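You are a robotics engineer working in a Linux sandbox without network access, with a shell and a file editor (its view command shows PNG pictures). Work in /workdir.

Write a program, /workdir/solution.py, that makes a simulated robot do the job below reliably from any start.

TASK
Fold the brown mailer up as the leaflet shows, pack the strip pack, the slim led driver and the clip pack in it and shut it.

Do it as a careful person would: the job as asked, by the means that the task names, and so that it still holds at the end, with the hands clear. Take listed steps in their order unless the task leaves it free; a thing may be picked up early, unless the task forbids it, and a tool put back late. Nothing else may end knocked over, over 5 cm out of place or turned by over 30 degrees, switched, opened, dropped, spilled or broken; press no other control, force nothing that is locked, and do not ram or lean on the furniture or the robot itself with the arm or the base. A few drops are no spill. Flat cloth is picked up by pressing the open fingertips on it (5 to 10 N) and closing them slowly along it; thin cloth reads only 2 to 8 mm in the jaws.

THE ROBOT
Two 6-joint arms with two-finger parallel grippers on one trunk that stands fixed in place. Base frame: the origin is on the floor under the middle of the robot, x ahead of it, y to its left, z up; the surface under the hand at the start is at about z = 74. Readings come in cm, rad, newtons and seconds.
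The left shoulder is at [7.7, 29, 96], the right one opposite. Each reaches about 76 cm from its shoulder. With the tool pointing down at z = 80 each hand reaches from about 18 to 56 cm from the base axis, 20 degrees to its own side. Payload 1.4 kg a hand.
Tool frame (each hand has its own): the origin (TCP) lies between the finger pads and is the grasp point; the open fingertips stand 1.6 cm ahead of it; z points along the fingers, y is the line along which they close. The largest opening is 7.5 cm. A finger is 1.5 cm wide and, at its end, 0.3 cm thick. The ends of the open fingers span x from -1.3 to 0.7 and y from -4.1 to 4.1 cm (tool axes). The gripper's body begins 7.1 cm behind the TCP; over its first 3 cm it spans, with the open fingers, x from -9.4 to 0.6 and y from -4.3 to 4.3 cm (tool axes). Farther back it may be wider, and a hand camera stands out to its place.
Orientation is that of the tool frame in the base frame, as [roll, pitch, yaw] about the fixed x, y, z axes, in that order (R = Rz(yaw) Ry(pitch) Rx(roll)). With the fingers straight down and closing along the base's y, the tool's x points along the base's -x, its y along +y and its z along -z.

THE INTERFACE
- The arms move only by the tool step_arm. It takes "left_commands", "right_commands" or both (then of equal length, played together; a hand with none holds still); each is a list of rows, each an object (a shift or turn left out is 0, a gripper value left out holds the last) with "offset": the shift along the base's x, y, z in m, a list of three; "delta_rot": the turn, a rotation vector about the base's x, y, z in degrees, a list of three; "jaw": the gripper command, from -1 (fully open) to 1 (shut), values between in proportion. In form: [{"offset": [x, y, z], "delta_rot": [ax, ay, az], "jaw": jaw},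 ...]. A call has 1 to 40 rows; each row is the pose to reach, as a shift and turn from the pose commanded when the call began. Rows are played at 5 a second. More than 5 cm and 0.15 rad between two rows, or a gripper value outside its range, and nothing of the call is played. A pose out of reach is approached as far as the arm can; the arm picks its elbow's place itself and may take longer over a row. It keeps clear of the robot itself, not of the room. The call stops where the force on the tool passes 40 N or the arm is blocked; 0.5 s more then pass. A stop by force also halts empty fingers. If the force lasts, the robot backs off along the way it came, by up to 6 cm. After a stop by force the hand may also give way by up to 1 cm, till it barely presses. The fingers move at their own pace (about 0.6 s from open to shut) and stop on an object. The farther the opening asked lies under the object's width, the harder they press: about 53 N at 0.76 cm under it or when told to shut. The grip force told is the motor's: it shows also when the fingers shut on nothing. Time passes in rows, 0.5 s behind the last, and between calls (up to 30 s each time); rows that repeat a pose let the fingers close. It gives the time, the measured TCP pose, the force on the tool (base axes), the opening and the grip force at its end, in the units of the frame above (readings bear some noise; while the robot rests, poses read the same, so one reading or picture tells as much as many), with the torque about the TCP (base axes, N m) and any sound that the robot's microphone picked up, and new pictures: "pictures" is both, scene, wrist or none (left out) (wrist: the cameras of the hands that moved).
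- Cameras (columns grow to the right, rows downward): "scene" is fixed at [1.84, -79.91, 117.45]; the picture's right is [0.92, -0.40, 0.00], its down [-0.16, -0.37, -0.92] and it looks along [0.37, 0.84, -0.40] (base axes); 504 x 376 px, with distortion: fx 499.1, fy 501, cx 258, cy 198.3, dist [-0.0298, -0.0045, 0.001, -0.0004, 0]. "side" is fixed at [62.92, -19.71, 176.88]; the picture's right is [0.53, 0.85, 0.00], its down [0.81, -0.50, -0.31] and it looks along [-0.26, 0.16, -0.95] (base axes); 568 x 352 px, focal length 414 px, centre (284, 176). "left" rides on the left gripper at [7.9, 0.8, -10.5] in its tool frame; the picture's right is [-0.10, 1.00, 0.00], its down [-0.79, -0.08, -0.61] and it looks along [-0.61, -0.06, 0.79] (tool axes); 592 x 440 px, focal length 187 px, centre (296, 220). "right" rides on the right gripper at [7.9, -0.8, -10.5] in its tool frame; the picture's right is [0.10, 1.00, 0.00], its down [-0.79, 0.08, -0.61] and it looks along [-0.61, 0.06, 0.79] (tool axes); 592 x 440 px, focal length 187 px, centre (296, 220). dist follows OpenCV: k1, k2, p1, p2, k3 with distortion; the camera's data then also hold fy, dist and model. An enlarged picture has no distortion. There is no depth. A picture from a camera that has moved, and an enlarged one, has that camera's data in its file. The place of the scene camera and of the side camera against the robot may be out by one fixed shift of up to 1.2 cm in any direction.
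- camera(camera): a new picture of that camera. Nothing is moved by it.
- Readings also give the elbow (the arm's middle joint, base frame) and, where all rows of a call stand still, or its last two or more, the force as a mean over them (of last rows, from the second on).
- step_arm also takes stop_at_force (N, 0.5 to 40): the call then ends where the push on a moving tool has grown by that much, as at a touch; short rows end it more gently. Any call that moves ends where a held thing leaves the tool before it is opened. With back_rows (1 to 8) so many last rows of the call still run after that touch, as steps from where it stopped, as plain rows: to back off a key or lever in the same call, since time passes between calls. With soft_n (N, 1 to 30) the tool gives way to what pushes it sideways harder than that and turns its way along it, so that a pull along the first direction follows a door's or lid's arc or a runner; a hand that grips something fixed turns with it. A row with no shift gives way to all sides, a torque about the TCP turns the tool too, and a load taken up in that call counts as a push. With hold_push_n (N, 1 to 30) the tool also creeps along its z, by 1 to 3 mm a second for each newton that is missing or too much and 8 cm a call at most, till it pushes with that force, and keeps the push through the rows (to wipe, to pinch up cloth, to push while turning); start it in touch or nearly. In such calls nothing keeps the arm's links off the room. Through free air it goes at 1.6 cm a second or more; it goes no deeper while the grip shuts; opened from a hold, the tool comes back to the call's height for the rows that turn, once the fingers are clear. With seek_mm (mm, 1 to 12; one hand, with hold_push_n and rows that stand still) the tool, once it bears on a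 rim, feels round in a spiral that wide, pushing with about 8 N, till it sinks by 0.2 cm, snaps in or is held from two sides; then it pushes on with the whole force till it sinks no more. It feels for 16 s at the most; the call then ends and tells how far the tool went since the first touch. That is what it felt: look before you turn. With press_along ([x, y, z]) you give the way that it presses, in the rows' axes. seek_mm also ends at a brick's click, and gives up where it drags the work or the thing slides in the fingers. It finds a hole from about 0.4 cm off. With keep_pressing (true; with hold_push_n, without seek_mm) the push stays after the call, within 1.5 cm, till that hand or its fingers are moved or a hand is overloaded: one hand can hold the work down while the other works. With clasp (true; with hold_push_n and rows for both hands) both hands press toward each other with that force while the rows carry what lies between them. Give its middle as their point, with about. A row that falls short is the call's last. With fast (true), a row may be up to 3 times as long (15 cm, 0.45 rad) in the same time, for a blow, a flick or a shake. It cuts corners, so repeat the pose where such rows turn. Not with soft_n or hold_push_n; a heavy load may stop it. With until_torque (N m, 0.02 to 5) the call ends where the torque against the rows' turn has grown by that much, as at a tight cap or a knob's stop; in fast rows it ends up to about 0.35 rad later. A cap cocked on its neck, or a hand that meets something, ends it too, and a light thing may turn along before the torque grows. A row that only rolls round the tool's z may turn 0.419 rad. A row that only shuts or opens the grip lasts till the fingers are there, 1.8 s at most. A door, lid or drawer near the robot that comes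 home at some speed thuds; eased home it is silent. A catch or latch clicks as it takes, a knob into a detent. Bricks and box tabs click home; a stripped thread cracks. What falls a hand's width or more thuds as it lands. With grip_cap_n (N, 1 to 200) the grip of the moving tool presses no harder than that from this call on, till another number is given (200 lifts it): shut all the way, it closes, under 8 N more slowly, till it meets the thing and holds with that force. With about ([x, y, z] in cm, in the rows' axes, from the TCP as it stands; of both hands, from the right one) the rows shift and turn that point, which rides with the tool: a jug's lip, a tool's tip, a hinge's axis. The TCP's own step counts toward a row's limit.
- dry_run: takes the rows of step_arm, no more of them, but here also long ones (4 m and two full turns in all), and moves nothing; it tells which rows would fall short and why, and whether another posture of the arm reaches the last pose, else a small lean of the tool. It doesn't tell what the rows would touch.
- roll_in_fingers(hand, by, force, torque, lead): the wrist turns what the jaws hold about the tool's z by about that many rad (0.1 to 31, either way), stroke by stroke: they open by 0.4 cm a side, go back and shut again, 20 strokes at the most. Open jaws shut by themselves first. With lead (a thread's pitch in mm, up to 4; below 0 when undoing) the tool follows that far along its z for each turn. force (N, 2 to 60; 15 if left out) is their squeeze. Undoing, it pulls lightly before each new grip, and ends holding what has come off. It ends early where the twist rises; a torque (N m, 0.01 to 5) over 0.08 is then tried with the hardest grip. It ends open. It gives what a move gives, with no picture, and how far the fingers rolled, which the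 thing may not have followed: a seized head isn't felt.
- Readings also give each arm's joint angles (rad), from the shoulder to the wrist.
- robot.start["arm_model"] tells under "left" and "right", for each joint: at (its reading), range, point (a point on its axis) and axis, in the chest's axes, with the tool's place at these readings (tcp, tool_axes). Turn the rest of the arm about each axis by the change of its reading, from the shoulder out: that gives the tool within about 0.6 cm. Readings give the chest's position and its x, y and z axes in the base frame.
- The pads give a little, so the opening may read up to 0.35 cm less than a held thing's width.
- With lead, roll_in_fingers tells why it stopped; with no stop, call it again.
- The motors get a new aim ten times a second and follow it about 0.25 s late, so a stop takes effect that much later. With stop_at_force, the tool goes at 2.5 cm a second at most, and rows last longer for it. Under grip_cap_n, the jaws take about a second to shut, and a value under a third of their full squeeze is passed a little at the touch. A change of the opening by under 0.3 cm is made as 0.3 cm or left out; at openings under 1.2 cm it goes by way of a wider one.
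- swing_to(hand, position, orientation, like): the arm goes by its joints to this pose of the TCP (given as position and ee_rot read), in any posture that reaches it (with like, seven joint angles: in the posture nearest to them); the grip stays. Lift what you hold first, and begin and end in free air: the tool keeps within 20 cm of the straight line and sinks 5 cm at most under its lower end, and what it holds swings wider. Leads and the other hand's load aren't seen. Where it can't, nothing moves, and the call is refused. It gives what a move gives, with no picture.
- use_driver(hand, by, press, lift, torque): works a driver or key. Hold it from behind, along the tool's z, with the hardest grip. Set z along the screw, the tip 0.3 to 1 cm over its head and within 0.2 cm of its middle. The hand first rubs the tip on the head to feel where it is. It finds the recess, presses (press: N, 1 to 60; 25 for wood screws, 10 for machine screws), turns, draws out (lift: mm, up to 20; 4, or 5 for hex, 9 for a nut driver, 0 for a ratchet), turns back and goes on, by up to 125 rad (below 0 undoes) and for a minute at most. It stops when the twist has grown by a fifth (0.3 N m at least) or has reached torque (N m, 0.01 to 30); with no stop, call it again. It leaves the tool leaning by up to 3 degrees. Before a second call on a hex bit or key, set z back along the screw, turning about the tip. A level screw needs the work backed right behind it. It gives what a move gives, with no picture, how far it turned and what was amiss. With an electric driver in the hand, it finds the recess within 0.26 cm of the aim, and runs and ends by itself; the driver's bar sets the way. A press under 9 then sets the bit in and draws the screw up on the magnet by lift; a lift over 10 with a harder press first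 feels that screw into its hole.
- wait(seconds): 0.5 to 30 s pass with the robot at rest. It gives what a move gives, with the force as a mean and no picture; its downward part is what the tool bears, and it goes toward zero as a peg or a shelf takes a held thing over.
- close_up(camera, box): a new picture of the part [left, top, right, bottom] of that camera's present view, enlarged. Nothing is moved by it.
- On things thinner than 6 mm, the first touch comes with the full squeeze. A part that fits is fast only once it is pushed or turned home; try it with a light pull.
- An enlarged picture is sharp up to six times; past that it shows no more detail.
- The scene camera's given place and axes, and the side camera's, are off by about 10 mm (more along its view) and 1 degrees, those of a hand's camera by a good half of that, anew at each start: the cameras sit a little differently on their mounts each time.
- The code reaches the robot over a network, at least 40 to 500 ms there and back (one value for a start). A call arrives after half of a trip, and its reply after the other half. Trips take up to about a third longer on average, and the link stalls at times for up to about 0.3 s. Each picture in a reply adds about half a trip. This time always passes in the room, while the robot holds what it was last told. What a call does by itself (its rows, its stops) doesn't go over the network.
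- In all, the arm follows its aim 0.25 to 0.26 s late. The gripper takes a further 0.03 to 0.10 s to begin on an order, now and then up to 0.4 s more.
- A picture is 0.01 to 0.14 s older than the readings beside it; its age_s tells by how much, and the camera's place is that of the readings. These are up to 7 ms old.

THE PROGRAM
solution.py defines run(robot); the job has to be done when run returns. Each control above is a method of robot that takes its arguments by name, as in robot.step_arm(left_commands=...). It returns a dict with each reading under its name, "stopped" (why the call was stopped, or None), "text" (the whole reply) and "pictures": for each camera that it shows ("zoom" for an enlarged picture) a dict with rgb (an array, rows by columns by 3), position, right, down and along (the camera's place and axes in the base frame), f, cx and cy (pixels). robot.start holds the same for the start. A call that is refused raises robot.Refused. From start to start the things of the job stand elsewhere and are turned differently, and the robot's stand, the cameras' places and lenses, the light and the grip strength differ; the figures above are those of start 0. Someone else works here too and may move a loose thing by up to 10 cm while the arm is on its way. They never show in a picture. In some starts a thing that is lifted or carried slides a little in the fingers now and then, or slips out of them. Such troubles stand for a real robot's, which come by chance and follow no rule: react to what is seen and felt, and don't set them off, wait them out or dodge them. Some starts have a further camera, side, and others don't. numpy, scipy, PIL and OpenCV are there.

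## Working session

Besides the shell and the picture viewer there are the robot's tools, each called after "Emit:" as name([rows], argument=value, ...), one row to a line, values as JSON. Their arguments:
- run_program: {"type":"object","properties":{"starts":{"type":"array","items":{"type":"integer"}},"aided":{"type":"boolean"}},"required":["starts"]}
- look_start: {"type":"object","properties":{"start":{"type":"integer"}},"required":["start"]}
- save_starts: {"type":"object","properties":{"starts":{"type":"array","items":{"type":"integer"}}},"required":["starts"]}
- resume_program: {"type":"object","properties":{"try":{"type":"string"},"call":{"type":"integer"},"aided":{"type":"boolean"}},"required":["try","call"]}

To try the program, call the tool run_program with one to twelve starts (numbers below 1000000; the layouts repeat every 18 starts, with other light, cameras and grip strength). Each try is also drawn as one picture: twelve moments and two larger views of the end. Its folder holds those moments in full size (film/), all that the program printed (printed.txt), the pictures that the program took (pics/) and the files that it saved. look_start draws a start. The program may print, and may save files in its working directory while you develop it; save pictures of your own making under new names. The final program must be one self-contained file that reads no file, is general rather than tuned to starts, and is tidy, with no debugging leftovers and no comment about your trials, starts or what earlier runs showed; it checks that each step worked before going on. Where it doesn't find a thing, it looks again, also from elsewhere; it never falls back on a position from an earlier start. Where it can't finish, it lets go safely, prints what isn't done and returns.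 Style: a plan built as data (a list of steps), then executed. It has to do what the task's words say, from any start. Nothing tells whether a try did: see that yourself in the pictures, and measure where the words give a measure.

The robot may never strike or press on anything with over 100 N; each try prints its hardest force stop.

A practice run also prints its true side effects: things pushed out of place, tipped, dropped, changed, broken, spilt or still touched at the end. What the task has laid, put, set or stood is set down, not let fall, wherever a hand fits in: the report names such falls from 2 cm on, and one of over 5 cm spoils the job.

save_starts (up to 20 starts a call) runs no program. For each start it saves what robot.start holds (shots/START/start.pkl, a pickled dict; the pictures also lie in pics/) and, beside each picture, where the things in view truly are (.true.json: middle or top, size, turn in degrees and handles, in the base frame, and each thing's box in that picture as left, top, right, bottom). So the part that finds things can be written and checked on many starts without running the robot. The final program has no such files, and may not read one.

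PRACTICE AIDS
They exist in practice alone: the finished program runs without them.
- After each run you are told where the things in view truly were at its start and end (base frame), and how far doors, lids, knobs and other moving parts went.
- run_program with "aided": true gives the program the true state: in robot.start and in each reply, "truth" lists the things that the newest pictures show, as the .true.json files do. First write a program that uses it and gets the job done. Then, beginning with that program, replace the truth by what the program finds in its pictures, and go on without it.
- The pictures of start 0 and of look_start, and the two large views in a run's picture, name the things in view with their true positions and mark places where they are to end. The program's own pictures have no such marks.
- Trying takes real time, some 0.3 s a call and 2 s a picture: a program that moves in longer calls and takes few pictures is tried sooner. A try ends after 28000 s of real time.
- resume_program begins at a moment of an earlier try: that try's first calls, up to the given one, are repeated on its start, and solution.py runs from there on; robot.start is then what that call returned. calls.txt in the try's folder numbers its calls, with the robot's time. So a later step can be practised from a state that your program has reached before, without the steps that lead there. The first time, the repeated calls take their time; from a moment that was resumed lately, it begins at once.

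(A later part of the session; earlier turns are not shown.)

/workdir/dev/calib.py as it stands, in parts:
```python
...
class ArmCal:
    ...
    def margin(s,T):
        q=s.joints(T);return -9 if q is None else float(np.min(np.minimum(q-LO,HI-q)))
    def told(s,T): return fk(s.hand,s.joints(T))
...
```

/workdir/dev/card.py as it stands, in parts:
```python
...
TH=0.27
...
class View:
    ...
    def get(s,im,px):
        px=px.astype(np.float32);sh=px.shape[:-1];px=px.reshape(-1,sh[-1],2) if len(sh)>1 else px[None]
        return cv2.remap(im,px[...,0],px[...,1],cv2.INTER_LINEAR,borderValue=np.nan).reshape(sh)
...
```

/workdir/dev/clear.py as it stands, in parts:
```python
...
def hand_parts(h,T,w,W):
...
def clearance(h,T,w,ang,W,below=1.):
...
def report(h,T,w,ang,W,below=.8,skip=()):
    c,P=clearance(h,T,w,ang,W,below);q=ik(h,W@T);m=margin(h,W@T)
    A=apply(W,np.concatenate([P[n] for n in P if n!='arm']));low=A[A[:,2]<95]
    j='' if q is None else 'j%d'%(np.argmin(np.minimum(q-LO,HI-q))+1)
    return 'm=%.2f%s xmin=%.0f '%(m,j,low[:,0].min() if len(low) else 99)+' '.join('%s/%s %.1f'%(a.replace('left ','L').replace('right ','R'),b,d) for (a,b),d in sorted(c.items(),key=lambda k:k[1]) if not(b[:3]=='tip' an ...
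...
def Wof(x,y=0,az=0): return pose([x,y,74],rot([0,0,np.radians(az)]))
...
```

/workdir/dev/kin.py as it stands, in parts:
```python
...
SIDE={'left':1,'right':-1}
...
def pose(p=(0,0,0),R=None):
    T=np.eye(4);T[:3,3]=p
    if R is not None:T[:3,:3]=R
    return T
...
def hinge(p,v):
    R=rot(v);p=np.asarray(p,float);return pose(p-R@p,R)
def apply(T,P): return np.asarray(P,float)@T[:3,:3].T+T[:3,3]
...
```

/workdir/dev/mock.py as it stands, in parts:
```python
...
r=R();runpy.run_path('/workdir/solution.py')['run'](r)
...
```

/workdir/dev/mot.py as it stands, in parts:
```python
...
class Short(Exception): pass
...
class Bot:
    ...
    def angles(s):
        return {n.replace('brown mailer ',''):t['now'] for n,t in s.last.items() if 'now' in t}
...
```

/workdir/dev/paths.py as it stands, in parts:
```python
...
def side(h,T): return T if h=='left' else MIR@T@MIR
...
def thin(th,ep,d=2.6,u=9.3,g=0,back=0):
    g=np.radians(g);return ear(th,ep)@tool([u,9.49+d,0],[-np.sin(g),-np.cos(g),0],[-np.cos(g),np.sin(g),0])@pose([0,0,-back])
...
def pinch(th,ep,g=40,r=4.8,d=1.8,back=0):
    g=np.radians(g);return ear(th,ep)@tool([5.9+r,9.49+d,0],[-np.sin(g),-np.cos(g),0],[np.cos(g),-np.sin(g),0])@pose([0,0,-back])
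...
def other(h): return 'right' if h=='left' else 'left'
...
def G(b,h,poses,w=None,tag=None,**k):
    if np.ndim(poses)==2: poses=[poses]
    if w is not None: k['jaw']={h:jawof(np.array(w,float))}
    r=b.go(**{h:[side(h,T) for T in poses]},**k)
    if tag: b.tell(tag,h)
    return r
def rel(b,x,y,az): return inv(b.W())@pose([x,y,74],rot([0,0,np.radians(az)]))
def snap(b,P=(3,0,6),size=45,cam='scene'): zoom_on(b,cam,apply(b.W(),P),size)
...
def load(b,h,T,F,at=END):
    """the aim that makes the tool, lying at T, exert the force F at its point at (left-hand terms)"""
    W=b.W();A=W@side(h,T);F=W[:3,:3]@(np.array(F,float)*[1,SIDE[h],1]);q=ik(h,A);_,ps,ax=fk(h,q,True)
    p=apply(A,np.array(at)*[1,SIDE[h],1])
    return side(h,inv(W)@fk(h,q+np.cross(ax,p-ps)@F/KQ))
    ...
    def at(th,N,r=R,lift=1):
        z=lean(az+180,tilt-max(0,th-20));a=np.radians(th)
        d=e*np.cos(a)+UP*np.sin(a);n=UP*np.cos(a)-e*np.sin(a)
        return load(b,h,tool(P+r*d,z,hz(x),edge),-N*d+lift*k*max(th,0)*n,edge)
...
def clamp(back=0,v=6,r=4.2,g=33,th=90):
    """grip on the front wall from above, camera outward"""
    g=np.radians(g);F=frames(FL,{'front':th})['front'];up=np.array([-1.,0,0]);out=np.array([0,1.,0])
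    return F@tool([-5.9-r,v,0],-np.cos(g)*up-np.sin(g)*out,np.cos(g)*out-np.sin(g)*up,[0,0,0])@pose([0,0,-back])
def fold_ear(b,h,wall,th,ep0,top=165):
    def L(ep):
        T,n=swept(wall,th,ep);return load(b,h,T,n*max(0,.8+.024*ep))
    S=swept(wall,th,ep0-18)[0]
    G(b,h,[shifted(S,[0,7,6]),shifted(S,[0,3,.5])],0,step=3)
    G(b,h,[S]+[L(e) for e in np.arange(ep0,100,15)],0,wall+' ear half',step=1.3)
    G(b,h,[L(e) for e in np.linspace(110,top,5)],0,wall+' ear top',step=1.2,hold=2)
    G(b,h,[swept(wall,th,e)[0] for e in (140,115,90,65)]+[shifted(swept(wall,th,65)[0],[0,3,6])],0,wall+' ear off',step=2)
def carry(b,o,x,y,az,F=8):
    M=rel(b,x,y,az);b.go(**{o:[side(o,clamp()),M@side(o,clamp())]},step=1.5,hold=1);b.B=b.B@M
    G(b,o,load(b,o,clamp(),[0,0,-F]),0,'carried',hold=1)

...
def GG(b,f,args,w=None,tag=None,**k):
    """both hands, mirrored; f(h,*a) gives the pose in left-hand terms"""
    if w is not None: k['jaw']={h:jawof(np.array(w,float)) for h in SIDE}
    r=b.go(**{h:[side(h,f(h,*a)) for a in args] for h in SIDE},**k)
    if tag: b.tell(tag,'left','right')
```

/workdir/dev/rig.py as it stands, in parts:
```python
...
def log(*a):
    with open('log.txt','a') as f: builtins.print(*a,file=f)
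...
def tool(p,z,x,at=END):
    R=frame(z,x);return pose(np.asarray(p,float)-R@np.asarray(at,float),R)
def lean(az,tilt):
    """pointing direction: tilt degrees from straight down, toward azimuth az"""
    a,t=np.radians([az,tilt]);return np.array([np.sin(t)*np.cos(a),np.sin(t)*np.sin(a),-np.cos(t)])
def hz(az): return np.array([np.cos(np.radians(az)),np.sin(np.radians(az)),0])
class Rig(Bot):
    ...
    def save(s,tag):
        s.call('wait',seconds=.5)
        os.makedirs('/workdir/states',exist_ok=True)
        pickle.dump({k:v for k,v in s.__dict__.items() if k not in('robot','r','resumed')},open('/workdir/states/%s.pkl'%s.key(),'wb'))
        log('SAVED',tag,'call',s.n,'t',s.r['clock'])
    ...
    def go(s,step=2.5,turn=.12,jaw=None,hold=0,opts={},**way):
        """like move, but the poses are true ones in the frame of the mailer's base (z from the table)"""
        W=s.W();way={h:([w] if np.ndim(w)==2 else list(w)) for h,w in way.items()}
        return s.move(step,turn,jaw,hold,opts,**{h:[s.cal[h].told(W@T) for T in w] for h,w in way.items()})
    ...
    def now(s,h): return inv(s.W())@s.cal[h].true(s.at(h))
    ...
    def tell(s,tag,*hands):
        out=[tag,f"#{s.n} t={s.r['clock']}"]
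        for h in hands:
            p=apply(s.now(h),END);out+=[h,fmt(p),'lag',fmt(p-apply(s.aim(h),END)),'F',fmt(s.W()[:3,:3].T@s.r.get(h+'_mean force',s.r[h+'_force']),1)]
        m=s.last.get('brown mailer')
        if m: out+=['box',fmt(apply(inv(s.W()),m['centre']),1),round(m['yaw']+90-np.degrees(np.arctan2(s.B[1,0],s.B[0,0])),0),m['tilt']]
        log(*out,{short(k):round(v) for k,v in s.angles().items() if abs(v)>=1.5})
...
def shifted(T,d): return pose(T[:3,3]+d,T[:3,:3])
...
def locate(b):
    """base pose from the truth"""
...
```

```bash
cd /workdir && ./L 230
```

```text
/workdir/runs/052_start2/
state off by [0.0, -0.01, 0.01, -0.02, -0.03, 0.01, 0.02]
resumed /workdir/states/126.9_51.54_17.91_84.02_51.05_-17.82_83.89.pkl
hold #54 t=137.6 right [-0.92, -3.13, -0.12] lag [0.75, 0.55, 1.17] F [-0.9, 0.2, 17.9] box [-0.0, -0.0, 0.1] -1.0 0 {'back': 83, 'Rbe': -4}
table -0.03 5.1
caught #57 t=143.6 left [-9.73, 12.75, 0.52] lag [-0.5, 1.69, -0.39] F [-0.4, 5.5, 0.6] box [-0.0, -0.0, 0.1] -1.0 0 {'back': 83, 'Rbe': -4}
lifted #58 t=145.5 left [-9.63, 12.78, 1.73] lag [-0.68, 1.47, -0.61] F [2.8, 2.8, -2.0] box [-0.0, -0.0, 0.1] -1.0 0 {'Lfe': 10, 'back': 83, 'Rbe': -4}
top #59 t=148.6 left [-9.63, 10.84, 5.74] lag [-0.03, -0.02, 0.01] F [0.1, 0.6, 3.6] box [-0.0, -0.0, 0.1] -1.0 0 {'Lfe': 3, 'back': 83, 'Rbe': -4}
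in #60 t=151.0 left [-9.16, 8.65, 1.96] lag [-0.02, 0.01, -0.01] F [-1.5, 1.3, 3.0] box [-0.0, -0.0, 0.1] -1.0 0 {'back': 83, 'Rbe': -4}
grip #61 t=153.1 left [-9.07, 10.06, 0.81] lag [0.06, 0.0, -0.05] F [0.4, -0.9, 2.6] box [-0.0, -0.0, 0.1] -1.0 0 {'Lfe': 2, 'back': 83, 'Rbe': -4}
0.0
raise #62 t=157.4 left [-5.72, 10.41, 3.28] lag [0.07, 0.0, -0.09] F [-1.7, -1.4, 2.0] box [-0.0, -0.0, 0.1] -1.0 0 {'Lfe': 2, 'back': 83, 'Rbe': -4, 'Lbe': -4}
box at [45.92, 0.08] -0.4
in #64 t=161.3 right [-5.99, -5.19, 3.06] lag [-0.09, 0.01, 0.11] F [-2.5, -1.4, 1.5] box [0.4, 0.0, 0.1] 0.0 0 {'Lfe': 2, 'Lbe': -4, 'back': 83, 'Rbe': -4}
clamp #65 t=162.8 right [-5.95, -5.14, 3.04] lag [-0.05, 0.06, 0.09] F [-1.4, -1.0, 1.5] box [0.4, 0.0, 0.1] 0.0 0 {'Lfe': 2, 'Lbe': -4, 'back': 83, 'Rbe': -4}
0.0
free #67 t=165.4 left [-5.4, 15.77, 7.89] lag [-0.05, 0.02, 0.03] F [0.3, -0.4, -1.8] box [0.4, 0.0, 0.1] 0.0 0 {'Lfe': 2, 'back': 83, 'Lbe': -4, 'Rbe': -4}
box at [46.32, 0.06] -0.3
SAVED clamped call 68 t 166.7
carried #70 t=169.9 right [-6.51, -6.16, 2.33] lag [0.08, 0.09, 0.1] F [-1.0, -0.6, 0.4] box [6.3, 0.1, 0.1] -0.0 0 {'Lfe': 2, 'Lbe': -4}
box at [46.32, 0.07] -0.3
back ear half #72 t=177.4 left [1.33, 9.67, 2.11] lag [-0.02, 0.03, -0.03] F [4.5, -0.2, -1.5] box [-2.9, -3.0, 0.1] 17.0 0 {'back': 84, 'Lfe': 2}
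back ear top #73 t=179.8 left [5.99, 5.19, 2.82] lag [-0.02, -0.03, 0.14] F [0.7, 0.2, 1.5] box [-3.2, -4.6, 0.1] 19.0 0 {'Lbe': -4, 'back': 85, 'Lfe': 2}
back ear off #74 t=182.7 left [1.95, 14.74, 7.61] lag [-0.07, 0.03, -0.24] F [2.0, -0.1, -1.6] box [-3.5, -4.6, 0.1] 21.0 0 {'Lbe': -4, 'Lfe': 2, 'back': 85}
front ear half #76 t=188.1 left [-1.31, 9.18, 2.17] lag [0.08, -0.1, 0.18] F [-0.7, 0.6, 1.5] box [-3.6, -4.7, 0.1] 22.0 0 {'Lbe': -3, 'Lfe': 2, 'back': 85}
front ear top #77 t=191.2 left [-5.93, 4.94, 1.85] lag [0.24, -0.22, 0.22] F [3.3, 0.2, -0.4] box [-5.0, -7.9, 0.1] 35.0 0 {'Lfe': 2, 'back': 84}
front ear off #78 t=194.2 left [-2.01, 14.8, 7.46] lag [-0.04, 0.09, -0.25] F [1.1, 0.0, -2.1] box [-5.0, -7.9, 0.1] 35.0 0 {'Lfe': 2, 'Lbe': -4, 'back': 79}
 #78 t=194.2 right [-12.81, -6.29, 2.3] lag [0.07, 0.09, 0.07] F [-0.9, -0.5, 0.7] box [-5.0, -7.9, 0.1] 35.0 0 {'Lfe': 2, 'Lbe': -4, 'back': 79}
SAVED left ears call 81 t 196.1
```

```bash
cd /workdir
cat > tmp/t1.py <<'EOF'
import sys;sys.path.insert(0,'/workdir/dev')
from paths import *
from clear import *
def ok(h,T,w,A,W,skip):
    m=margin(h,W@T)
    if m<.1: return False
    c,_=clearance(h,T,w,A,W,.25)
    return not [k for k in c if not(k[0] in skip and k[1][:3] in('tip','fin')) and not (k[1][:3]=='tip')]
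for x,y,az in((38,0,0),(38,0,15),(38,0,25),(38,-3,25),(38,0,35)):
    W=Wof(x,y,az);out=[]
    for g in(0,12):
        best=max((th,ep) for th in range(30,95,4) for ep in(30,38,46,54) if ok('left',thin(th,ep,2.4,9.3,g),.3,{'back':th,'left back ear':ep},W,('left back ear',)))
        out.append(('L g%d'%g,best))
    for ep in(0,15):
        c=[th for th in range(36,95,4) if ok('right',side('right',pinch(th,ep,46,3.7,2.1)),.3,{'back':th,'right back ear':ep},W,('right back ear',))]
        out.append(('R ep%d'%ep,c[:1]))
    print(x,y,az,out)
lay=pickle.load(open('tmp/lay.pkl','rb'));print(type(lay))
for k,v in (lay.items() if isinstance(lay,dict) else enumerate(lay)):
    W=Wof(*v[:3]);print(k,fmt(v[:3],0),[[round(margin(h,W@side(h,thin(0,45,2.4,9.3,g))),2) for g in(0,12,22)] for h in SIDE])
EOF
python3 tmp/t1.py
```

```text
38 0 0 [('L g0', (58, 54)), ('L g12', (70, 54)), ('R ep0', [60]), ('R ep15', [])]
38 0 15 [('L g0', (58, 54)), ('L g12', (70, 54)), ('R ep0', [76]), ('R ep15', [60])]
38 0 25 [('L g0', (58, 54)), ('L g12', (70, 54)), ('R ep0', [88]), ('R ep15', [72])]
38 -3 25 [('L g0', (58, 54)), ('L g12', (70, 54)), ('R ep0', [88]), ('R ep15', [72])]
38 0 35 [('L g0', (58, 54)), ('L g12', (70, 54)), ('R ep0', []), ('R ep15', [84])]
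<class 'list'>
0 [34.0, -2.0, -21.0] [[0.41, -9, -9], [0.79, 0.73, 0.69]]
1 [30.0, -14.0, -14.0] [[0.79, 0.29, -9], [0.75, 0.67, 0.39]]
2 [36.0, 6.0, -7.0] [[0.63, 0.05, -9], [0.82, 0.73, 0.41]]
3 [27.0, -10.0, -22.0] [[0.76, -9, -9], [0.6, 0.75, 0.76]]
4 [28.0, 2.0, -1.0] [[0.75, 0.75, 0.41], [0.78, 0.73, 0.58]]
5 [42.0, -4.0, -17.0] [[-9, -9, -9], [0.78, 0.73, 0.3]]
6 [31.0, -9.0, -16.0] [[0.76, -9, -9], [0.76, 0.74, 0.59]]
7 [31.0, 9.0, -36.0] [[-9, -9, -9], [0.39, 0.53, 0.68]]
8 [32.0, 0.0, 21.0] [[0.68, 0.74, 0.68], [0.47, -9, -9]]
9 [33.0, -17.0, 2.0] [[0.89, 0.76, 0.41], [0.53, 0.14, -0.31]]
10 [35.0, 0.0, -7.0] [[0.75, 0.26, -9], [0.78, 0.73, 0.37]]
11 [44.0, -2.0, -5.0] [[-9, -9, -9], [0.76, -9, -9]]
12 [33.0, -3.0, 14.0] [[0.84, 0.74, 0.69], [0.61, 0.05, -9]]
13 [31.0, 5.0, 6.0] [[0.75, 0.75, 0.4], [0.77, 0.61, 0.11]]
14 [27.0, -4.0, -32.0] [[0.41, -9, -9], [0.27, 0.51, 0.69]]
15 [33.0, -3.0, -13.0] [[0.75, 0.11, -9], [0.78, 0.73, 0.62]]
16 [38.0, 4.0, -25.0] [[-9, -9, -9], [0.9, 0.77, 0.68]]
17 [34.0, 9.0, -32.0] [[-9, -9, -9], [0.6, 0.78, 0.73]]
```

```bash
cd /workdir && cat > tmp/t1.py <<'EOF'
import sys;sys.path.insert(0,'/workdir/dev')
from paths import *
from clear import *
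for x,y,az in((38,0,0),(38,0,-8),(38,0,-15)):
    W=Wof(x,y,az);print(x,y,az)
    for g,th,ep in((0,58,45),(0,58,60),(0,64,60),(4,62,55)):
        print('  L',g,th,ep,report('left',thin(th,ep,2.4,9.6,g),.3,{'back':th,'left back ear':ep},W,1,('left back ear',)).replace('Lback ear/fin+ 0.0','').replace('Lback ear/fin- 0.0',''))
    for th in(50,56):
        print('  R',th,report('right',side('right',pinch(th,0,46,3.7,2.1)),.3,{'back':th},W,1,('right back ear',)).replace('Rback ear/fin+ 0.0','').replace('Rback ear/fin- 0.0',''))
EOF
python3 tmp/t1.py
```

```text
38 0 0
  L 0 58 45 m=0.42j4 xmin=25 table/cam -0.0  
  L 0 58 60 m=0.47j4 xmin=22  
  L 0 64 60 m=0.23j4 xmin=20   table/cam 0.0
  L 4 62 55 m=0.47j4 xmin=23  
  R 50 m=-0.05j4 xmin=42 table/rail -0.5   table/fin+ 0.0
  R 56 m=0.15j4 xmin=42   table/rail 0.1 table/fin+ 0.4
38 0 -8
  L 0 58 45 m=0.61j4 xmin=29 table/cam -0.0  
  L 0 58 60 m=0.58j4 xmin=25  
  L 0 64 60 m=0.34j4 xmin=23   table/cam 0.0
  L 4 62 55 m=0.60j4 xmin=26  
  R 50 m=0.28j4 xmin=39 table/rail -0.5   table/fin+ 0.0
  R 56 m=0.29j6 xmin=38   table/rail 0.1 table/fin+ 0.4
38 0 -15
  L 0 58 45 m=0.67j5 xmin=32 table/cam -0.0  
  L 0 58 60 m=0.69j4 xmin=28  
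  L 0 64 60 m=0.46j4 xmin=26   table/cam 0.0
  L 4 62 55 m=0.73j4 xmin=29  
  R 50 m=0.17j6 xmin=36 table/rail -0.5   table/fin+ 0.0
  R 56 m=0.14j6 xmin=36   table/rail 0.1 table/fin+ 0.4
```

```bash
cd /workdir && cat >> dev/paths.py <<'EOF'
def tilted(tau): return hinge([5.9,0,.135],[0,np.radians(tau),0])
def airclamp(tau,mis,back=0):
    """clamp on the front wall of the tilted blank; the jaws stand mis degrees steeper than the wall"""
    T=tilted(tau)@clamp(th=0);return hinge(T[:3,3],[0,np.radians(mis),0])@T@pose([0,0,-back])
EOF
cat > tmp/t1.py <<'EOF'
import sys;sys.path.insert(0,'/workdir/dev')
from paths import *
from clear import *
for x in(40,43,46):
    W=Wof(x)
    for mis in(0,12,24):
        o=[]
        for bk in(0,5):
            T=airclamp(24,mis,bk);P=hand_parts('left',T,4,W);A=apply(W,np.concatenate([P[n] for n in P if n!='arm']));i=A[:,0].argmin()
            o.append((round(margin('left',W@T),2),fmt(A[i],0),round(A[:,2].min(),1)))
        print(x,mis,fmt(apply(W,T[:3,3]),0),o)
T=tool([30,0,74.3],lean(0,42),hz(90));P=hand_parts('left',T,0,np.eye(4));A=np.concatenate([P[n] for n in P if n!='arm']);print(fmt(A[A[:,0].argmin()],0))
EOF
python3 tmp/t1.py
```

```text
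40 0 [27.0, 9.0, 82.0] [(-0.15, [8.0, 19.0, 90.0], np.float64(77.9)), (-0.27, [5.0, 22.0, 91.0], np.float64(79.6))]
40 12 [28.0, 9.0, 83.0] [(0.22, [9.0, 18.0, 94.0], np.float64(77.9)), (0.05, [6.0, 21.0, 96.0], np.float64(80.3))]
40 24 [28.0, 9.0, 84.0] [(0.29, [11.0, 16.0, 97.0], np.float64(77.9)), (0.17, [9.0, 19.0, 100.0], np.float64(81.0))]
43 0 [30.0, 9.0, 82.0] [(-0.09, [10.0, 18.0, 90.0], np.float64(77.9)), (-0.22, [7.0, 21.0, 91.0], np.float64(79.6))]
43 12 [31.0, 9.0, 83.0] [(0.29, [12.0, 17.0, 94.0], np.float64(77.9)), (0.11, [9.0, 20.0, 96.0], np.float64(80.3))]
43 24 [31.0, 9.0, 84.0] [(0.37, [14.0, 16.0, 98.0], np.float64(77.9)), (0.24, [11.0, 18.0, 101.0], np.float64(81.0))]
46 0 [33.0, 9.0, 82.0] [(-0.02, [12.0, 17.0, 90.0], np.float64(77.9)), (-0.14, [9.0, 20.0, 92.0], np.float64(79.6))]
46 12 [34.0, 9.0, 83.0] [(0.37, [14.0, 16.0, 94.0], np.float64(77.9)), (0.19, [11.0, 19.0, 96.0], np.float64(80.3))]
46 24 [34.0, 9.0, 84.0] [(0.46, [17.0, 15.0, 98.0], np.float64(77.9)), (0.32, [14.0, 17.0, 101.0], np.float64(81.0))]
[12.0, -0.0, 94.0]
```

```bash
cd /workdir && cat > solution.py <<'EOF'
import sys;sys.path.insert(0,'/workdir/dev')
from paths import *
@guarded
def run(b):
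    h='left';o=other(h);s=SIDE[h];b.n=48
    P=lambda th,ep,back=0:pinch(th,ep,46,3.7,2.1,back)
    b.B=pose([46.3,.09,74+TH/2],rot([0,0,np.radians(-.7)]));b.cmd={k:b.cal[k].told(b.W()@side(k,P(90,12))) for k in SIDE}
    GG(b,lambda k,*a:P(*a),[(75,5),(63,0)],0,'tilted',step=1,hold=1)
    G(b,h,P(63,0),3,hold=2);G(b,h,[P(63,0,5)],3,'free',step=2)
    A=lambda bk:airclamp(23,24,bk)
    G(b,h,[tool([0,22,19],lean(-80,30),hz(180)),shifted(A(5),[0,4,5])],5,'round',step=4)
    G(b,h,[A(5),A(0)],5,'in',step=1.5);snap(b)
    G(b,h,A(0),0,'clamp',hold=2);log(b.r[h+'_width'])
    G(b,o,P(63,0),3,hold=2);G(b,o,[P(63,0,5),shifted(P(63,0,5),[-3,3,6])],3,'free',step=2)
    G(b,h,[tilted(t)@clamp(th=a) for t,a in((20,35),(12,55),(4,75),(0,92))],0,'upright',step=1.2,hold=1);locate(b);snap(b)
    G(b,h,clamp(),0);b.save('clamped')
    carry(b,h,40,0,0);locate(b)
    fold_ear(b,o,'back',b.angles().get('back wall',88),-4)
    fold_ear(b,o,'front',90,0)
    b.tell('',h);b.save('right ears')
EOF
sed -i "s/    G(b,o,load(b,o,clamp(),\[0,0,-F\]),0,'carried',hold=1)/    G(b,o,shifted(clamp(),[0,0,-.3]),0,'carried',hold=1)/" dev/paths.py; python3 dev/mock.py 126.9
```

```text
Traceback (most recent call last):
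  File "/workdir/dev/mock.py", line 25, in <module>
    r=R();runpy.run_path('/workdir/solution.py')['run'](r)
          ~~~~~~~~~~~~~~~~~~~~~~~~~~~~~~~~~~~~~~~~~~~~~^^^
  File "/workdir/dev/paths.py", line 32, in run
    try: f(b)
         ~^^^
  File "/workdir/solution.py", line 8, in run
    GG(b,lambda k,*a:P(*a),[(75,5),(63,0)],0,'tilted',step=1,hold=1)
    ~~^^^^^^^^^^^^^^^^^^^^^^^^^^^^^^^^^^^^^^^^^^^^^^^^^^^^^^^^^^^^^^
  File "/workdir/dev/paths.py", line 157, in GG
    r=b.go(**{h:[side(h,f(h,*a)) for a in args] for h in SIDE},**k)
  File "/workdir/dev/rig.py", line 52, in go
    return s.move(step,turn,jaw,hold,opts,**{h:[s.cal[h].told(W@T) for T in w] for h,w in way.items()})
                                                ~~~~~~~~~~~~~^^^^^
  File "/workdir/dev/calib.py", line 33, in told
    def told(s,T): return fk(s.hand,s.joints(T))
                          ~~^^^^^^^^^^^^^^^^^^^^
  File "/workdir/dev/kin.py", line 31, in fk
    T=T@hinge(P[j],A[j]*(q[j]-Q0[j]))
                         ~^^^
TypeError: 'NoneType' object is not subscriptable
```

Emit:
resume_program(try="051_start2", call=48, aided=true)

```text
start 2: the program crashed; ended at 123 s after 0 calls; force stops 0; side effects: mailer right back ear is still touched; mailer left back ear is still touched; picture: runs/053_start2/film.png
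truly, at the start (base frame, cm): brown mailer middle [36.3, 6.1, 74.1], turned -97.0 degrees; strip pack middle [26.1, -25.4, 74.8], turned -113.0 degrees; brown mailer inside top [36.7, 6.0, 74.3], turned -97.0 degrees; slim led driver middle [41.6, 39.9, 74.9], turned -89.0 degrees; clip pack middle [58.9, 34.8, 74.8], turned 174.0 degrees; brown mailer right front ear middle [25.9, -4.9, 74.1], turned to -0.0 degrees (shut 90.0, open 0.0); blue plug middle [26.3, 65.8, 74.7], turned -90.0 degrees; brown mailer right outer wall middle [34.8, -7.0, 74.1], turned to -0.0 degrees (shut 90.0, open 0.0); brown mailer right wall top middle [34.4, -10.7, 74.1], turned to 0.0 degrees (shut 90.0, open 0.0); brown mailer right inner wall middle [33.9, -14.3, 74.1], turned to 0.0 degrees (shut 90.0, open 0.0); brown mailer front wall middle [27.2, 7.1, 74.1], turned to 0.0 degrees (shut 90.0, open 0.0); blue test lead middle [40.7, 65.7, 74.3]; brown mailer right back ear middle [44.0, -7.0, 74.1], turned to 0.0 degrees (shut 90.0, open 0.0); brown mailer back wall middle [45.5, 5.0, 74.1], turned to -0.0 degrees (shut 90.0, open 0.0); brown mailer left front ear middle [28.7, 19.2, 74.1], turned to -0.0 degrees (shut 90.0, open 0.0); brown mailer right lid wing middle [53.3, -7.2, 74.1], turned to 0.0 degrees (shut 90.0, open 0.0)
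truly, at the end (base frame, cm): brown mailer middle [46.0, 0.1, 74.2], turned -91.0 degrees; strip pack middle [25.9, -26.6, 74.8], turned -119.0 degrees; brown mailer inside top [46.4, 0.1, 74.4], turned -91.0 degrees; slim led driver middle [41.6, 39.9, 74.9], turned -89.0 degrees; clip pack middle [58.9, 34.8, 74.8], turned 174.0 degrees; brown mailer left back ear middle [51.5, 12.1, 77.5], turned to 11.8 degrees (shut 90.0, open 0.0); brown mailer right back ear middle [51.2, -12.0, 77.5], turned to 12.1 degrees (shut 90.0, open 0.0); brown mailer left outer wall middle [46.1, 13.3, 74.3], turned to 0.0 degrees (shut 90.0, open 0.0); brown mailer right outer wall middle [45.9, -13.1, 74.2], turned to 0.1 degrees (shut 90.0, open 0.0); brown mailer right lid wing middle [51.9, -11.2, 86.8], turned to 0.0 degrees (shut 90.0, open 0.0); brown mailer left wall top middle [46.2, 17.0, 74.3], turned to -0.0 degrees (shut 90.0, open 0.0); brown mailer right wall top middle [45.8, -16.8, 74.2], turned to -0.0 degrees (shut 90.0, open 0.0); brown mailer left lid wing middle [52.1, 11.2, 86.8], turned to 0.0 degrees (shut 90.0, open 0.0); brown mailer left inner wall middle [46.2, 20.6, 74.3], turned to -0.0 degrees (shut 90.0, open 0.0); brown mailer right inner wall middle [45.8, -20.4, 74.2], turned to -0.0 degrees (shut 90.0, open 0.0); brown mailer back wall middle [51.9, 0.1, 77.7], turned to 88.9 degrees (shut 90.0, open 0.0)
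truly, parts that move: brown mailer right front ear turns from 90 (shut) to 0 (open) degrees: -0 at the start, -0 to -0 on the way, -0 at the end; brown mailer right outer wall turns from 90 (shut) to 0 (open) degrees: -0 at the start, -0 to 0.7 on the way, 0.1 at the end; brown mailer right wall top turns from 90 (shut) to 0 (open) degrees: 0 at the start, 0 to 0 on the way, -0 at the end; brown mailer right inner wall turns from 90 (shut) to 0 (open) degrees: 0 at the start, 0 to 0 on the way, -0 at the end; brown mailer front wall turns from 90 (shut) to 0 (open) degrees: 0 at the start, 0 to 0 on the way, 0 at the end; brown mailer right back ear turns from 90 (shut) to 0 (open) degrees: 0 at the start, -79.1 to 12.1 on the way, 12.1 at the end; brown mailer back wall turns from 90 (shut) to 0 (open) degrees: -0 at the start, -0 to 161.5 on the way, 88.9 at the end; brown mailer left front ear turns from 90 (shut) to 0 (open) degrees: -0 at the start, -0 to -0 on the way, -0 at the end
Traceback (most recent call last):
  File "/workdir/dev/paths.py", line 32, in run
    try: f(b)
         ~^^^
  File "solution.py", line 8, in run
    GG(b,lambda k,*a:P(*a),[(75,5),(63,0)],0,'tilted',step=1,hold=1)
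    ~~^^^^^^^^^^^^^^^^^^^^^^^^^^^^^^^^^^^^^^^^^^^^^^^^^^^^^^^^^^^^^^
  File "/workdir/dev/paths.py", line 157, in GG
    r=b.go(**{h:[side(h,f(h,*a)) for a in args] for h in SIDE},**k)
  File "/workdir/dev/rig.py", line 52, in go
    return s.move(step,turn,jaw,hold,opts,**{h:[s.cal[h].told(W@T) for T in w] for h,w in way.items()})
                                                ~~~~~~~~~~~~~^^^^^
  File "/workdir/dev/calib.py", line 33, in told
    def told(s,T): return fk(s.hand,s.joints(T))
                          ~~^^^^^^^^^^^^^^^^^^^^
  File "/workdir/dev/kin.py", line 31, in fk
    T=T@hinge(P[j],A[j]*(q[j]-Q0[j]))
                         ~^^^
TypeError: 'NoneType' object is not subscriptable
```

```bash
cd /workdir && ./L 230; ./P zoom 2 1
```

```text
/workdir/runs/053_start2/
state off by [0.8, -0.8, 4.98, 4.78, -1.13, -5.16, 4.41]
resumed /workdir/states/123.6_50.39_17.84_84.09_49.93_-17.83_83.85.pkl
[]Traceback (most recent call last):
  File "<string>", line 6, in <module>
    cv2.imwrite('/workdir/tmp/a.png',mont([cv2.imread(x) for x in f],2,1))
                                     ~~~~^^^^^^^^^^^^^^^^^^^^^^^^^^^^^^^^
  File "/workdir/tmp/mont.py", line 3, in mont
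    h=max(i.shape[0] for i in ims);w=max(i.shape[1] for i in ims)
ValueError: max() iterable argument is empty
```

View /workdir/tmp/a.png

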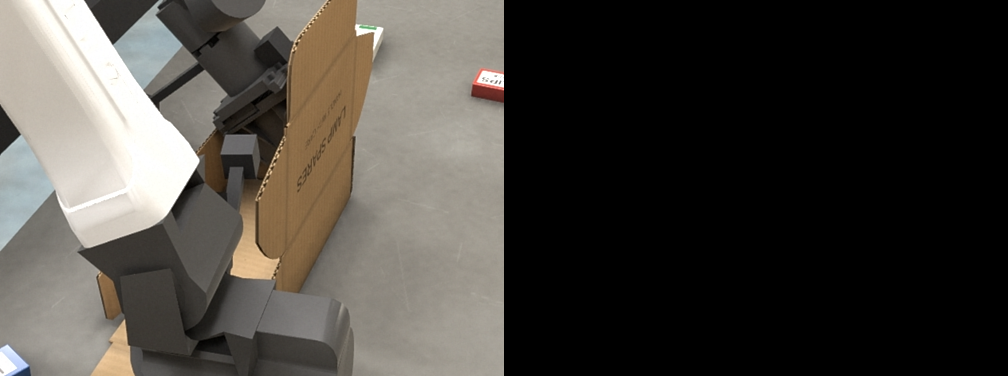

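```bash
cd /workdir && cat > tmp/t1.py <<'EOF'
import sys;sys.path.insert(0,'/workdir/dev')
from paths import *
from clear import *
P=lambda th,ep,back=0:pinch(th,ep,46,3.7,2.1,back)
def reach(h,T):
    d=0
    while d<12 and margin(h,shifted(T,[d,0,0]))>.05: d+=.5
    return d
for x,y,az in((41,0,0),(41,0,-10),(42,0,-10),(42,0,-16),(42,3,-12),(43,0,-14)):
    W=Wof(x,y,az);T=airclamp(23,24,5);Q=hand_parts('left',T,4,W);A=apply(W,np.concatenate([Q[n] for n in Q if n!='arm']));i=A[:,0].argmin()
    print(x,y,az,'R63',[(round(margin('right',W@side('right',P(63,0,k))),2),reach('right',W@side('right',P(63,0,k)))) for k in(0,5)],'R90',round(margin('right',W@side('right',P(90,0))),2),'L90',[(round(margin('left',W@P(88,0,k)),2),reach('left',W@P(88,0,k))) for k in(0,6)],'air',round(margin('left',W@T),2),fmt(A[i],0))
EOF
python3 tmp/t1.py
```

```text
41 0 0 R63 [(0.21, 2.5), (-0.05, 0)] R90 0.4 L90 [(0.4, 12.0), (0.54, 11.5)] air 0.17 [9.0, 19.0, 100.0]
41 0 -10 R63 [(0.23, 9.5), (0.35, 7.0)] R90 0.18 L90 [(0.61, 6.5), (0.39, 5.0)] air 0.15 [11.0, 21.0, 99.0]
42 0 -10 R63 [(0.23, 8.5), (0.35, 6.0)] R90 0.18 L90 [(0.58, 5.5), (0.34, 4.0)] air 0.18 [12.0, 20.0, 99.0]
42 0 -16 R63 [(0.09, 12.0), (0.23, 10.5)] R90 0.04 L90 [(0.32, 2.5), (0.02, 0)] air 0.21 [14.0, 21.0, 100.0]
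42 3 -12 R63 [(0.08, 10.0), (0.21, 8.5)] R90 0.03 L90 [(0.43, 4.5), (0.18, 2.0)] air 0.14 [13.0, 22.0, 100.0]
43 0 -14 R63 [(0.14, 10.0), (0.27, 8.0)] R90 0.09 L90 [(0.35, 2.5), (0.06, 0.5)] air 0.23 [14.0, 20.0, 100.0]
```

```bash
cd /workdir && python3 - <<'EOF'
s=open('solution.py').read()
s=s.replace("""    GG(b,lambda k,*a:P(*a),[(75,5),(63,0)],0,'tilted',step=1,hold=1)
    G(b,h,P(63,0),3,hold=2);G(b,h,[P(63,0,5)],3,'free',step=2)
""","""    M=rel(b,44.5,-1.5,-8);b.go(**{k:M@side(k,P(88,4)) for k in SIDE},step=1.5,hold=1);b.B=b.B@M
    G(b,h,P(88,4),3,hold=2);G(b,h,[P(88,4,4.5)],3,'free',step=2);locate(b)
    G(b,o,[P(75,2),P(63,0)],0,'tilted',step=1,hold=1)
""").replace("airclamp(23,24,bk)","airclamp(23,28,bk)").replace("A(5)","A(4)")
open('solution.py','w').write(s)
EOF
python3 dev/mock.py 126.9
```

```text
mock time 52 []
```

Emit:
resume_program(try="051_start2", call=48, aided=true)

```text
start 2: the program ran to its end; ended at 180 s after 27 calls; force stops 0; side effects: none; picture: runs/054_start2/film.png
truly, at the start (base frame, cm): brown mailer middle [36.3, 6.1, 74.1], turned -97.0 degrees; strip pack middle [26.1, -25.4, 74.8], turned -113.0 degrees; brown mailer inside top [36.7, 6.0, 74.3], turned -97.0 degrees; slim led driver middle [41.6, 39.9, 74.9], turned -89.0 degrees; clip pack middle [58.9, 34.8, 74.8], turned 174.0 degrees; brown mailer right front ear middle [25.9, -4.9, 74.1], turned to -0.0 degrees (shut 90.0, open 0.0); blue plug middle [26.3, 65.8, 74.7], turned -90.0 degrees; brown mailer right outer wall middle [34.8, -7.0, 74.1], turned to -0.0 degrees (shut 90.0, open 0.0); brown mailer right wall top middle [34.4, -10.7, 74.1], turned to 0.0 degrees (shut 90.0, open 0.0); brown mailer right inner wall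 middle [33.9, -14.3, 74.1], turned to 0.0 degrees (shut 90.0, open 0.0); brown mailer front wall middle [27.2, 7.1, 74.1], turned to 0.0 degrees (shut 90.0, open 0.0); blue test lead middle [40.7, 65.7, 74.3]; brown mailer right back ear middle [44.0, -7.0, 74.1], turned to 0.0 degrees (shut 90.0, open 0.0); brown mailer back wall middle [45.5, 5.0, 74.1], turned to -0.0 degrees (shut 90.0, open 0.0); brown mailer left front ear middle [28.7, 19.2, 74.1], turned to -0.0 degrees (shut 90.0, open 0.0); brown mailer right lid wing middle [53.3, -7.2, 74.1], turned to 0.0 degrees (shut 90.0, open 0.0)
truly, at the end (base frame, cm): brown mailer middle [40.4, 7.2, 74.1], turned -132.0 degrees; strip pack middle [25.9, -26.6, 74.8], turned -119.0 degrees; brown mailer inside top [40.7, 7.0, 74.3], turned -132.0 degrees; slim led driver middle [41.6, 39.9, 74.9], turned -89.0 degrees; clip pack middle [58.9, 34.8, 74.8], turned 174.0 degrees; brown mailer right front ear middle [25.5, 4.4, 74.2], turned to 0.6 degrees (shut 90.0, open 0.0); brown mailer right outer wall middle [31.5, -2.5, 74.2], turned to 0.0 degrees (shut 90.0, open 0.0); brown mailer right lid wing middle [38.9, -6.5, 86.4], turned to 0.8 degrees (shut 90.0, open 0.0); brown mailer back wall middle [45.2, 2.9, 77.5], turned to 79.3 degrees (shut 90.0, open 0.0); brown mailer right back ear middle [37.2, -6.2, 77.3], turned to -3.7 degrees (shut 90.0, open 0.0); brown mailer right wall top middle [29.0, -5.3, 74.2], turned to 0.0 degrees (shut 90.0, open 0.0); brown mailer lid middle [46.4, 1.7, 86.4], turned to 0.0 degrees (shut 90.0, open 0.0); brown mailer right inner wall middle [26.6, -7.9, 74.2], turned to -0.0 degrees (shut 90.0, open 0.0); brown mailer left front ear middle [41.8, 22.3, 74.2], turned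 to 0.3 degrees (shut 90.0, open 0.0); brown mailer left outer wall middle [49.2, 17.0, 74.2], turned to 0.0 degrees (shut 90.0, open 0.0); brown mailer left back ear middle [53.5, 11.7, 77.3], turned to -4.1 degrees (shut 90.0, open 0.0)
truly, parts that move: brown mailer right front ear turns from 90 (shut) to 0 (open) degrees: -0 at the start, -0 to 0.7 on the way, 0.6 at the end; brown mailer right outer wall turns from 90 (shut) to 0 (open) degrees: -0 at the start, -0 to 0.3 on the way, 0 at the end; brown mailer right wall top turns from 90 (shut) to 0 (open) degrees: 0 at the start, 0 to 0 on the way, 0 at the end; brown mailer right inner wall turns from 90 (shut) to 0 (open) degrees: 0 at the start, 0 to 0 on the way, -0 at the end; brown mailer front wall turns from 90 (shut) to 0 (open) degrees: 0 at the start, 0 to 0.7 on the way, 0.5 at the end; brown mailer right back ear turns from 90 (shut) to 0 (open) degrees: 0 at the start, -3.8 to 12 on the way, -3.7 at the end; brown mailer back wall turns from 90 (shut) to 0 (open) degrees: -0 at the start, -0 to 89.1 on the way, 79.3 at the end; brown mailer left front ear turns from 90 (shut) to 0 (open) degrees: -0 at the start, -0 to 0.3 on the way, 0.3 at the end
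```

```bash
cd /workdir && ./L 230; ./P zoom 2 1
```

```text
/workdir/runs/054_start2/
state off by [0.8, -0.8, 4.98, 4.78, -1.13, -5.16, 4.41]
resumed /workdir/states/123.6_50.39_17.84_84.09_49.93_-17.83_83.85.pkl
free #51 t=127.2 left [5.7, 14.7, 6.79] lag [-0.07, 0.0, -0.29] F [-0.8, -0.9, -2.1] box [0.1, 0.1, 0.2] 0.0 1 {'Rbe': 4, 'Lbe': -4, 'back': 87}
box at [44.57, -1.38] -8.4
tilted #52 t=129.0 right [7.71, -11.57, 3.48] lag [0.13, 0.02, 0.05] F [-3.7, 0.5, 1.4] box [0.1, 0.1, 1.3] 0.0 11 {'Lbe': -4, 'back': 74}
round #53 t=136.3 left [-10.09, 11.35, 12.77] lag [-0.03, -0.03, -0.14] F [2.9, 0.0, -1.2] box [0.1, 0.1, 1.3] 0.0 11 {'back': 74}
in #54 t=138.7 left [-8.04, 5.24, 5.31] lag [-0.08, 0.05, -0.0] F [-1.5, 1.9, 2.4] box [0.1, 0.1, 1.3] 0.0 10 {'back': 74}
clamp #57 t=140.9 left [-7.88, 5.21, 5.39] lag [0.08, 0.02, 0.08] F [-0.9, 0.7, 0.8] box [0.1, 0.1, 1.3] 0.0 11 {'back': 74}
0.0
free #59 t=144.6 right [6.39, -18.01, 12.55] lag [0.18, 0.06, -0.09] F [4.6, -1.5, -1.3] box [0.0, 0.1, 0.1] 0.0 0 {'Rbe': -4, 'back': 77, 'Lbe': -4}
upright #60 t=147.1 left [-5.7, 5.13, 3.04] lag [0.1, -0.07, 0.09] F [-3.6, 1.1, 0.4] box [0.0, 0.1, 0.1] 0.0 0 {'Rbe': -4, 'back': 77, 'Lbe': -4}
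box at [44.58, -1.28] -8.2
SAVED clamped call 64 t 150.1
carried #66 t=153.2 left [-5.9, 5.14, 2.76] lag [0.0, -0.05, 0.11] F [0.0, 0.3, 1.1] box [4.6, -1.3, 0.1] -8.0 0 {'Rbe': -4, 'back': 77}
box at [44.59, -1.29] -8.2
back ear half #68 t=161.0 right [1.7, -9.64, 2.87] lag [-0.09, 0.01, -0.09] F [3.0, 0.2, -1.4] box [-2.9, 2.9, 0.1] -17.0 0 {'back': 80}
back ear top #69 t=163.4 right [6.07, -5.26, 2.74] lag [-0.05, 0.0, 0.06] F [0.2, -0.5, 2.2] box [-3.2, 5.1, 0.1] -19.0 0 {'Rbe': -4, 'back': 83}
back ear off #70 t=166.3 right [2.43, -14.72, 8.29] lag [0.03, -0.01, -0.24] F [-0.3, 0.3, -1.3] box [-3.3, 5.1, 0.1] -19.0 0 {'Rbe': -4, 'back': 83, 'Lbe': -4}
front ear half #72 t=172.0 right [-1.29, -9.25, 2.14] lag [0.03, 0.03, 0.11] F [-1.7, -0.8, 0.2] box [-3.5, 5.5, 0.1] -20.0 0 {'back': 83, 'Lbe': -4}
front ear top #73 t=175.1 right [-6.01, -5.09, 1.67] lag [0.1, 0.17, 0.04] F [1.3, 0.5, -0.7] box [-5.4, 7.8, 0.1] -34.0 0 {'Rbe': -2, 'back': 84, 'Lbe': -4}
front ear off #74 t=178.2 right [-2.0, -14.74, 7.45] lag [-0.03, -0.03, -0.26] F [1.1, -0.0, -1.6] box [-5.4, 7.8, 0.1] -34.0 0 {'back': 79, 'Rbe': -4, 'Lbe': -4}
 #74 t=178.2 left [-11.37, 4.9, 2.66] lag [-0.06, -0.03, 0.01] F [-0.4, 0.5, 0.0] box [-5.4, 7.8, 0.1] -34.0 0 {'back': 79, 'Rbe': -4, 'Lbe': -4}
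SAVED right ears call 75 t 179.5
['078_zoom.png', '085_zoom.png']
```

View /workdir/tmp/a.png

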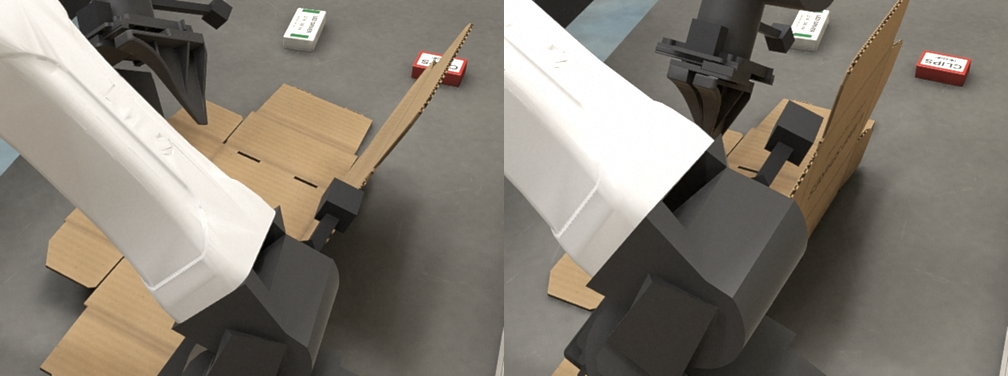

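```bash
cd /workdir && cat >> dev/paths.py <<'EOF'
def need(b,h,lo=.12,hi=.45):
    w=b.r[h+'_width'];log('width',w)
    if not lo<w<hi: raise Short()
def scoop(th,u,z,w):
    """clamp's axes for a wall at th; the lower fingertip's edge at (u, z)"""
    R=clamp(th=th)[:3,:3];return pose(np.array([u,5.2,z])-R@[.08,-np.sign(R[2,1])*w/2,1.6],R)
def touch_down(b,h,T,F=7,most=3):
    b.go(**{h:shifted(T,[0,0,-most])},step=.25,opts={'stop_at_force':F});b.tell('down',h);return b.now(h)
EOF
cat > solution.py <<'EOF'
import sys;sys.path.insert(0,'/workdir/dev')
from paths import *
@guarded
def run(b):
    h='left';o=other(h);s=SIDE[h];b.n=52
    P=lambda th,ep,back=0:pinch(th,ep,46,3.7,2.1,back)
    b.B=pose([44.57,-1.38,74+TH/2],rot([0,0,np.radians(-8.4)]));b.cmd={o:b.cal[o].told(b.W()@side(o,P(63,0))),h:b.at(h)}
    G(b,h,[tool([-2,20,17],lean(-80,30),hz(180)),shifted(scoop(56,-13,8,3),[0,3,0])],3,'round',step=4)
    G(b,h,[scoop(56,-13.8,4,3),scoop(56,-13.6,.8,3),scoop(54,-10.8,.7,3)],3,'under',step=1.2)
    G(b,h,[scoop(50,-9.9,2.6,3)],3,'lifted',step=.8);snap(b,(-6,5,3),30)
    G(b,h,[scoop(50,-8.4,3,.3)],0,'clamp',step=.4,hold=3);need(b,h)
    G(b,o,P(63,0),3,hold=2);G(b,o,[P(63,0,5),shifted(P(63,0,5),[-3,3,6])],3,'free',step=2)
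    G(b,h,[shifted(clamp(th=a),[0,0,1.5]) for a in(60,75,91)],0,'upright',step=1.2,hold=1)
    T=touch_down(b,h,side(h,shifted(clamp(th=91),[0,0,1.5])));locate(b);log(fmt(b.now(h)[:3,3]),fmt(clamp()[:3,3]));snap(b)
    b.save('clamped')
EOF
python3 dev/mock.py 126.9
```

```text
mock time 22 []
```

Emit:
resume_program(try="054_start2", call=52, aided=true)

```text
start 2: the program ran to its end; ended at 153 s after 13 calls; force stops 0; side effects: mailer front is still touched; picture: runs/055_start2/film.png
truly, at the start (base frame, cm): brown mailer middle [36.3, 6.1, 74.1], turned -97.0 degrees; strip pack middle [26.1, -25.4, 74.8], turned -113.0 degrees; brown mailer inside top [36.7, 6.0, 74.3], turned -97.0 degrees; slim led driver middle [41.6, 39.9, 74.9], turned -89.0 degrees; clip pack middle [58.9, 34.8, 74.8], turned 174.0 degrees; brown mailer right front ear middle [25.9, -4.9, 74.1], turned to -0.0 degrees (shut 90.0, open 0.0); blue plug middle [26.3, 65.8, 74.7], turned -90.0 degrees; brown mailer right outer wall middle [34.8, -7.0, 74.1], turned to -0.0 degrees (shut 90.0, open 0.0); brown mailer right wall top middle [34.4, -10.7, 74.1], turned to 0.0 degrees (shut 90.0, open 0.0); brown mailer right inner wall middle [33.9, -14.3, 74.1], turned to 0.0 degrees (shut 90.0, open 0.0); brown mailer front wall middle [27.2, 7.1, 74.1], turned to 0.0 degrees (shut 90.0, open 0.0); blue test lead middle [40.7, 65.7, 74.3]; brown mailer right back ear middle [44.0, -7.0, 74.1], turned to 0.0 degrees (shut 90.0, open 0.0); brown mailer back wall middle [45.5, 5.0, 74.1], turned to -0.0 degrees (shut 90.0, open 0.0); brown mailer left front ear middle [28.7, 19.2, 74.1], turned to -0.0 degrees (shut 90.0, open 0.0); brown mailer right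 lid wing middle [53.3, -7.2, 74.1], turned to 0.0 degrees (shut 90.0, open 0.0)
truly, at the end (base frame, cm): brown mailer middle [45.9, -1.9, 74.2], turned -100.0 degrees; strip pack middle [25.9, -26.6, 74.8], turned -119.0 degrees; brown mailer inside top [46.3, -1.9, 74.3], turned -100.0 degrees; slim led driver middle [41.6, 39.9, 74.9], turned -89.0 degrees; clip pack middle [58.9, 34.8, 74.8], turned 174.0 degrees; brown mailer front wall middle [39.8, -0.8, 77.5], turned to 86.1 degrees (shut 90.0, open 0.0); brown mailer left front ear middle [42.0, 11.1, 77.4], turned to 0.3 degrees (shut 90.0, open 0.0); brown mailer right lid wing middle [54.3, -14.7, 85.7], turned to 0.0 degrees (shut 90.0, open 0.0); brown mailer left outer wall middle [48.2, 11.1, 74.2], turned to 0.5 degrees (shut 90.0, open 0.0); brown mailer right back ear middle [50.9, -15.1, 77.1], turned to -3.9 degrees (shut 90.0, open 0.0); brown mailer left wall top middle [48.8, 14.8, 74.2], turned to -0.0 degrees (shut 90.0, open 0.0); brown mailer right inner wall middle [42.3, -22.1, 74.2], turned to -0.0 degrees (shut 90.0, open 0.0); brown mailer right wall top middle [43.0, -18.5, 74.2], turned to 0.0 degrees (shut 90.0, open 0.0); brown mailer back wall middle [52.9, -3.1, 77.3], turned to 68.3 degrees (shut 90.0, open 0.0); brown mailer left back ear middle [55.1, 8.8, 77.1], turned to -4.2 degrees (shut 90.0, open 0.0); brown mailer right outer wall middle [43.6, -14.9, 74.2], turned to 0.1 degrees (shut 90.0, open 0.0)
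truly, parts that move: brown mailer right front ear turns from 90 (shut) to 0 (open) degrees: -0 at the start, -0 to 0.7 on the way, 0.7 at the end; brown mailer right outer wall turns from 90 (shut) to 0 (open) degrees: -0 at the start, -0 to 0.3 on the way, 0.1 at the end; brown mailer right wall top turns from 90 (shut) to 0 (open) degrees: 0 at the start, 0 to 0 on the way, 0 at the end; brown mailer right inner wall turns from 90 (shut) to 0 (open) degrees: 0 at the start, 0 to 0 on the way, -0 at the end; brown mailer front wall turns from 90 (shut) to 0 (open) degrees: 0 at the start, 0 to 86.1 on the way, 86.1 at the end; brown mailer right back ear turns from 90 (shut) to 0 (open) degrees: 0 at the start, -3.9 to 12 on the way, -3.9 at the end; brown mailer back wall turns from 90 (shut) to 0 (open) degrees: -0 at the start, -0 to 89.1 on the way, 68.3 at the end; brown mailer left front ear turns from 90 (shut) to 0 (open) degrees: -0 at the start, -0 to 0.3 on the way, 0.3 at the end
```

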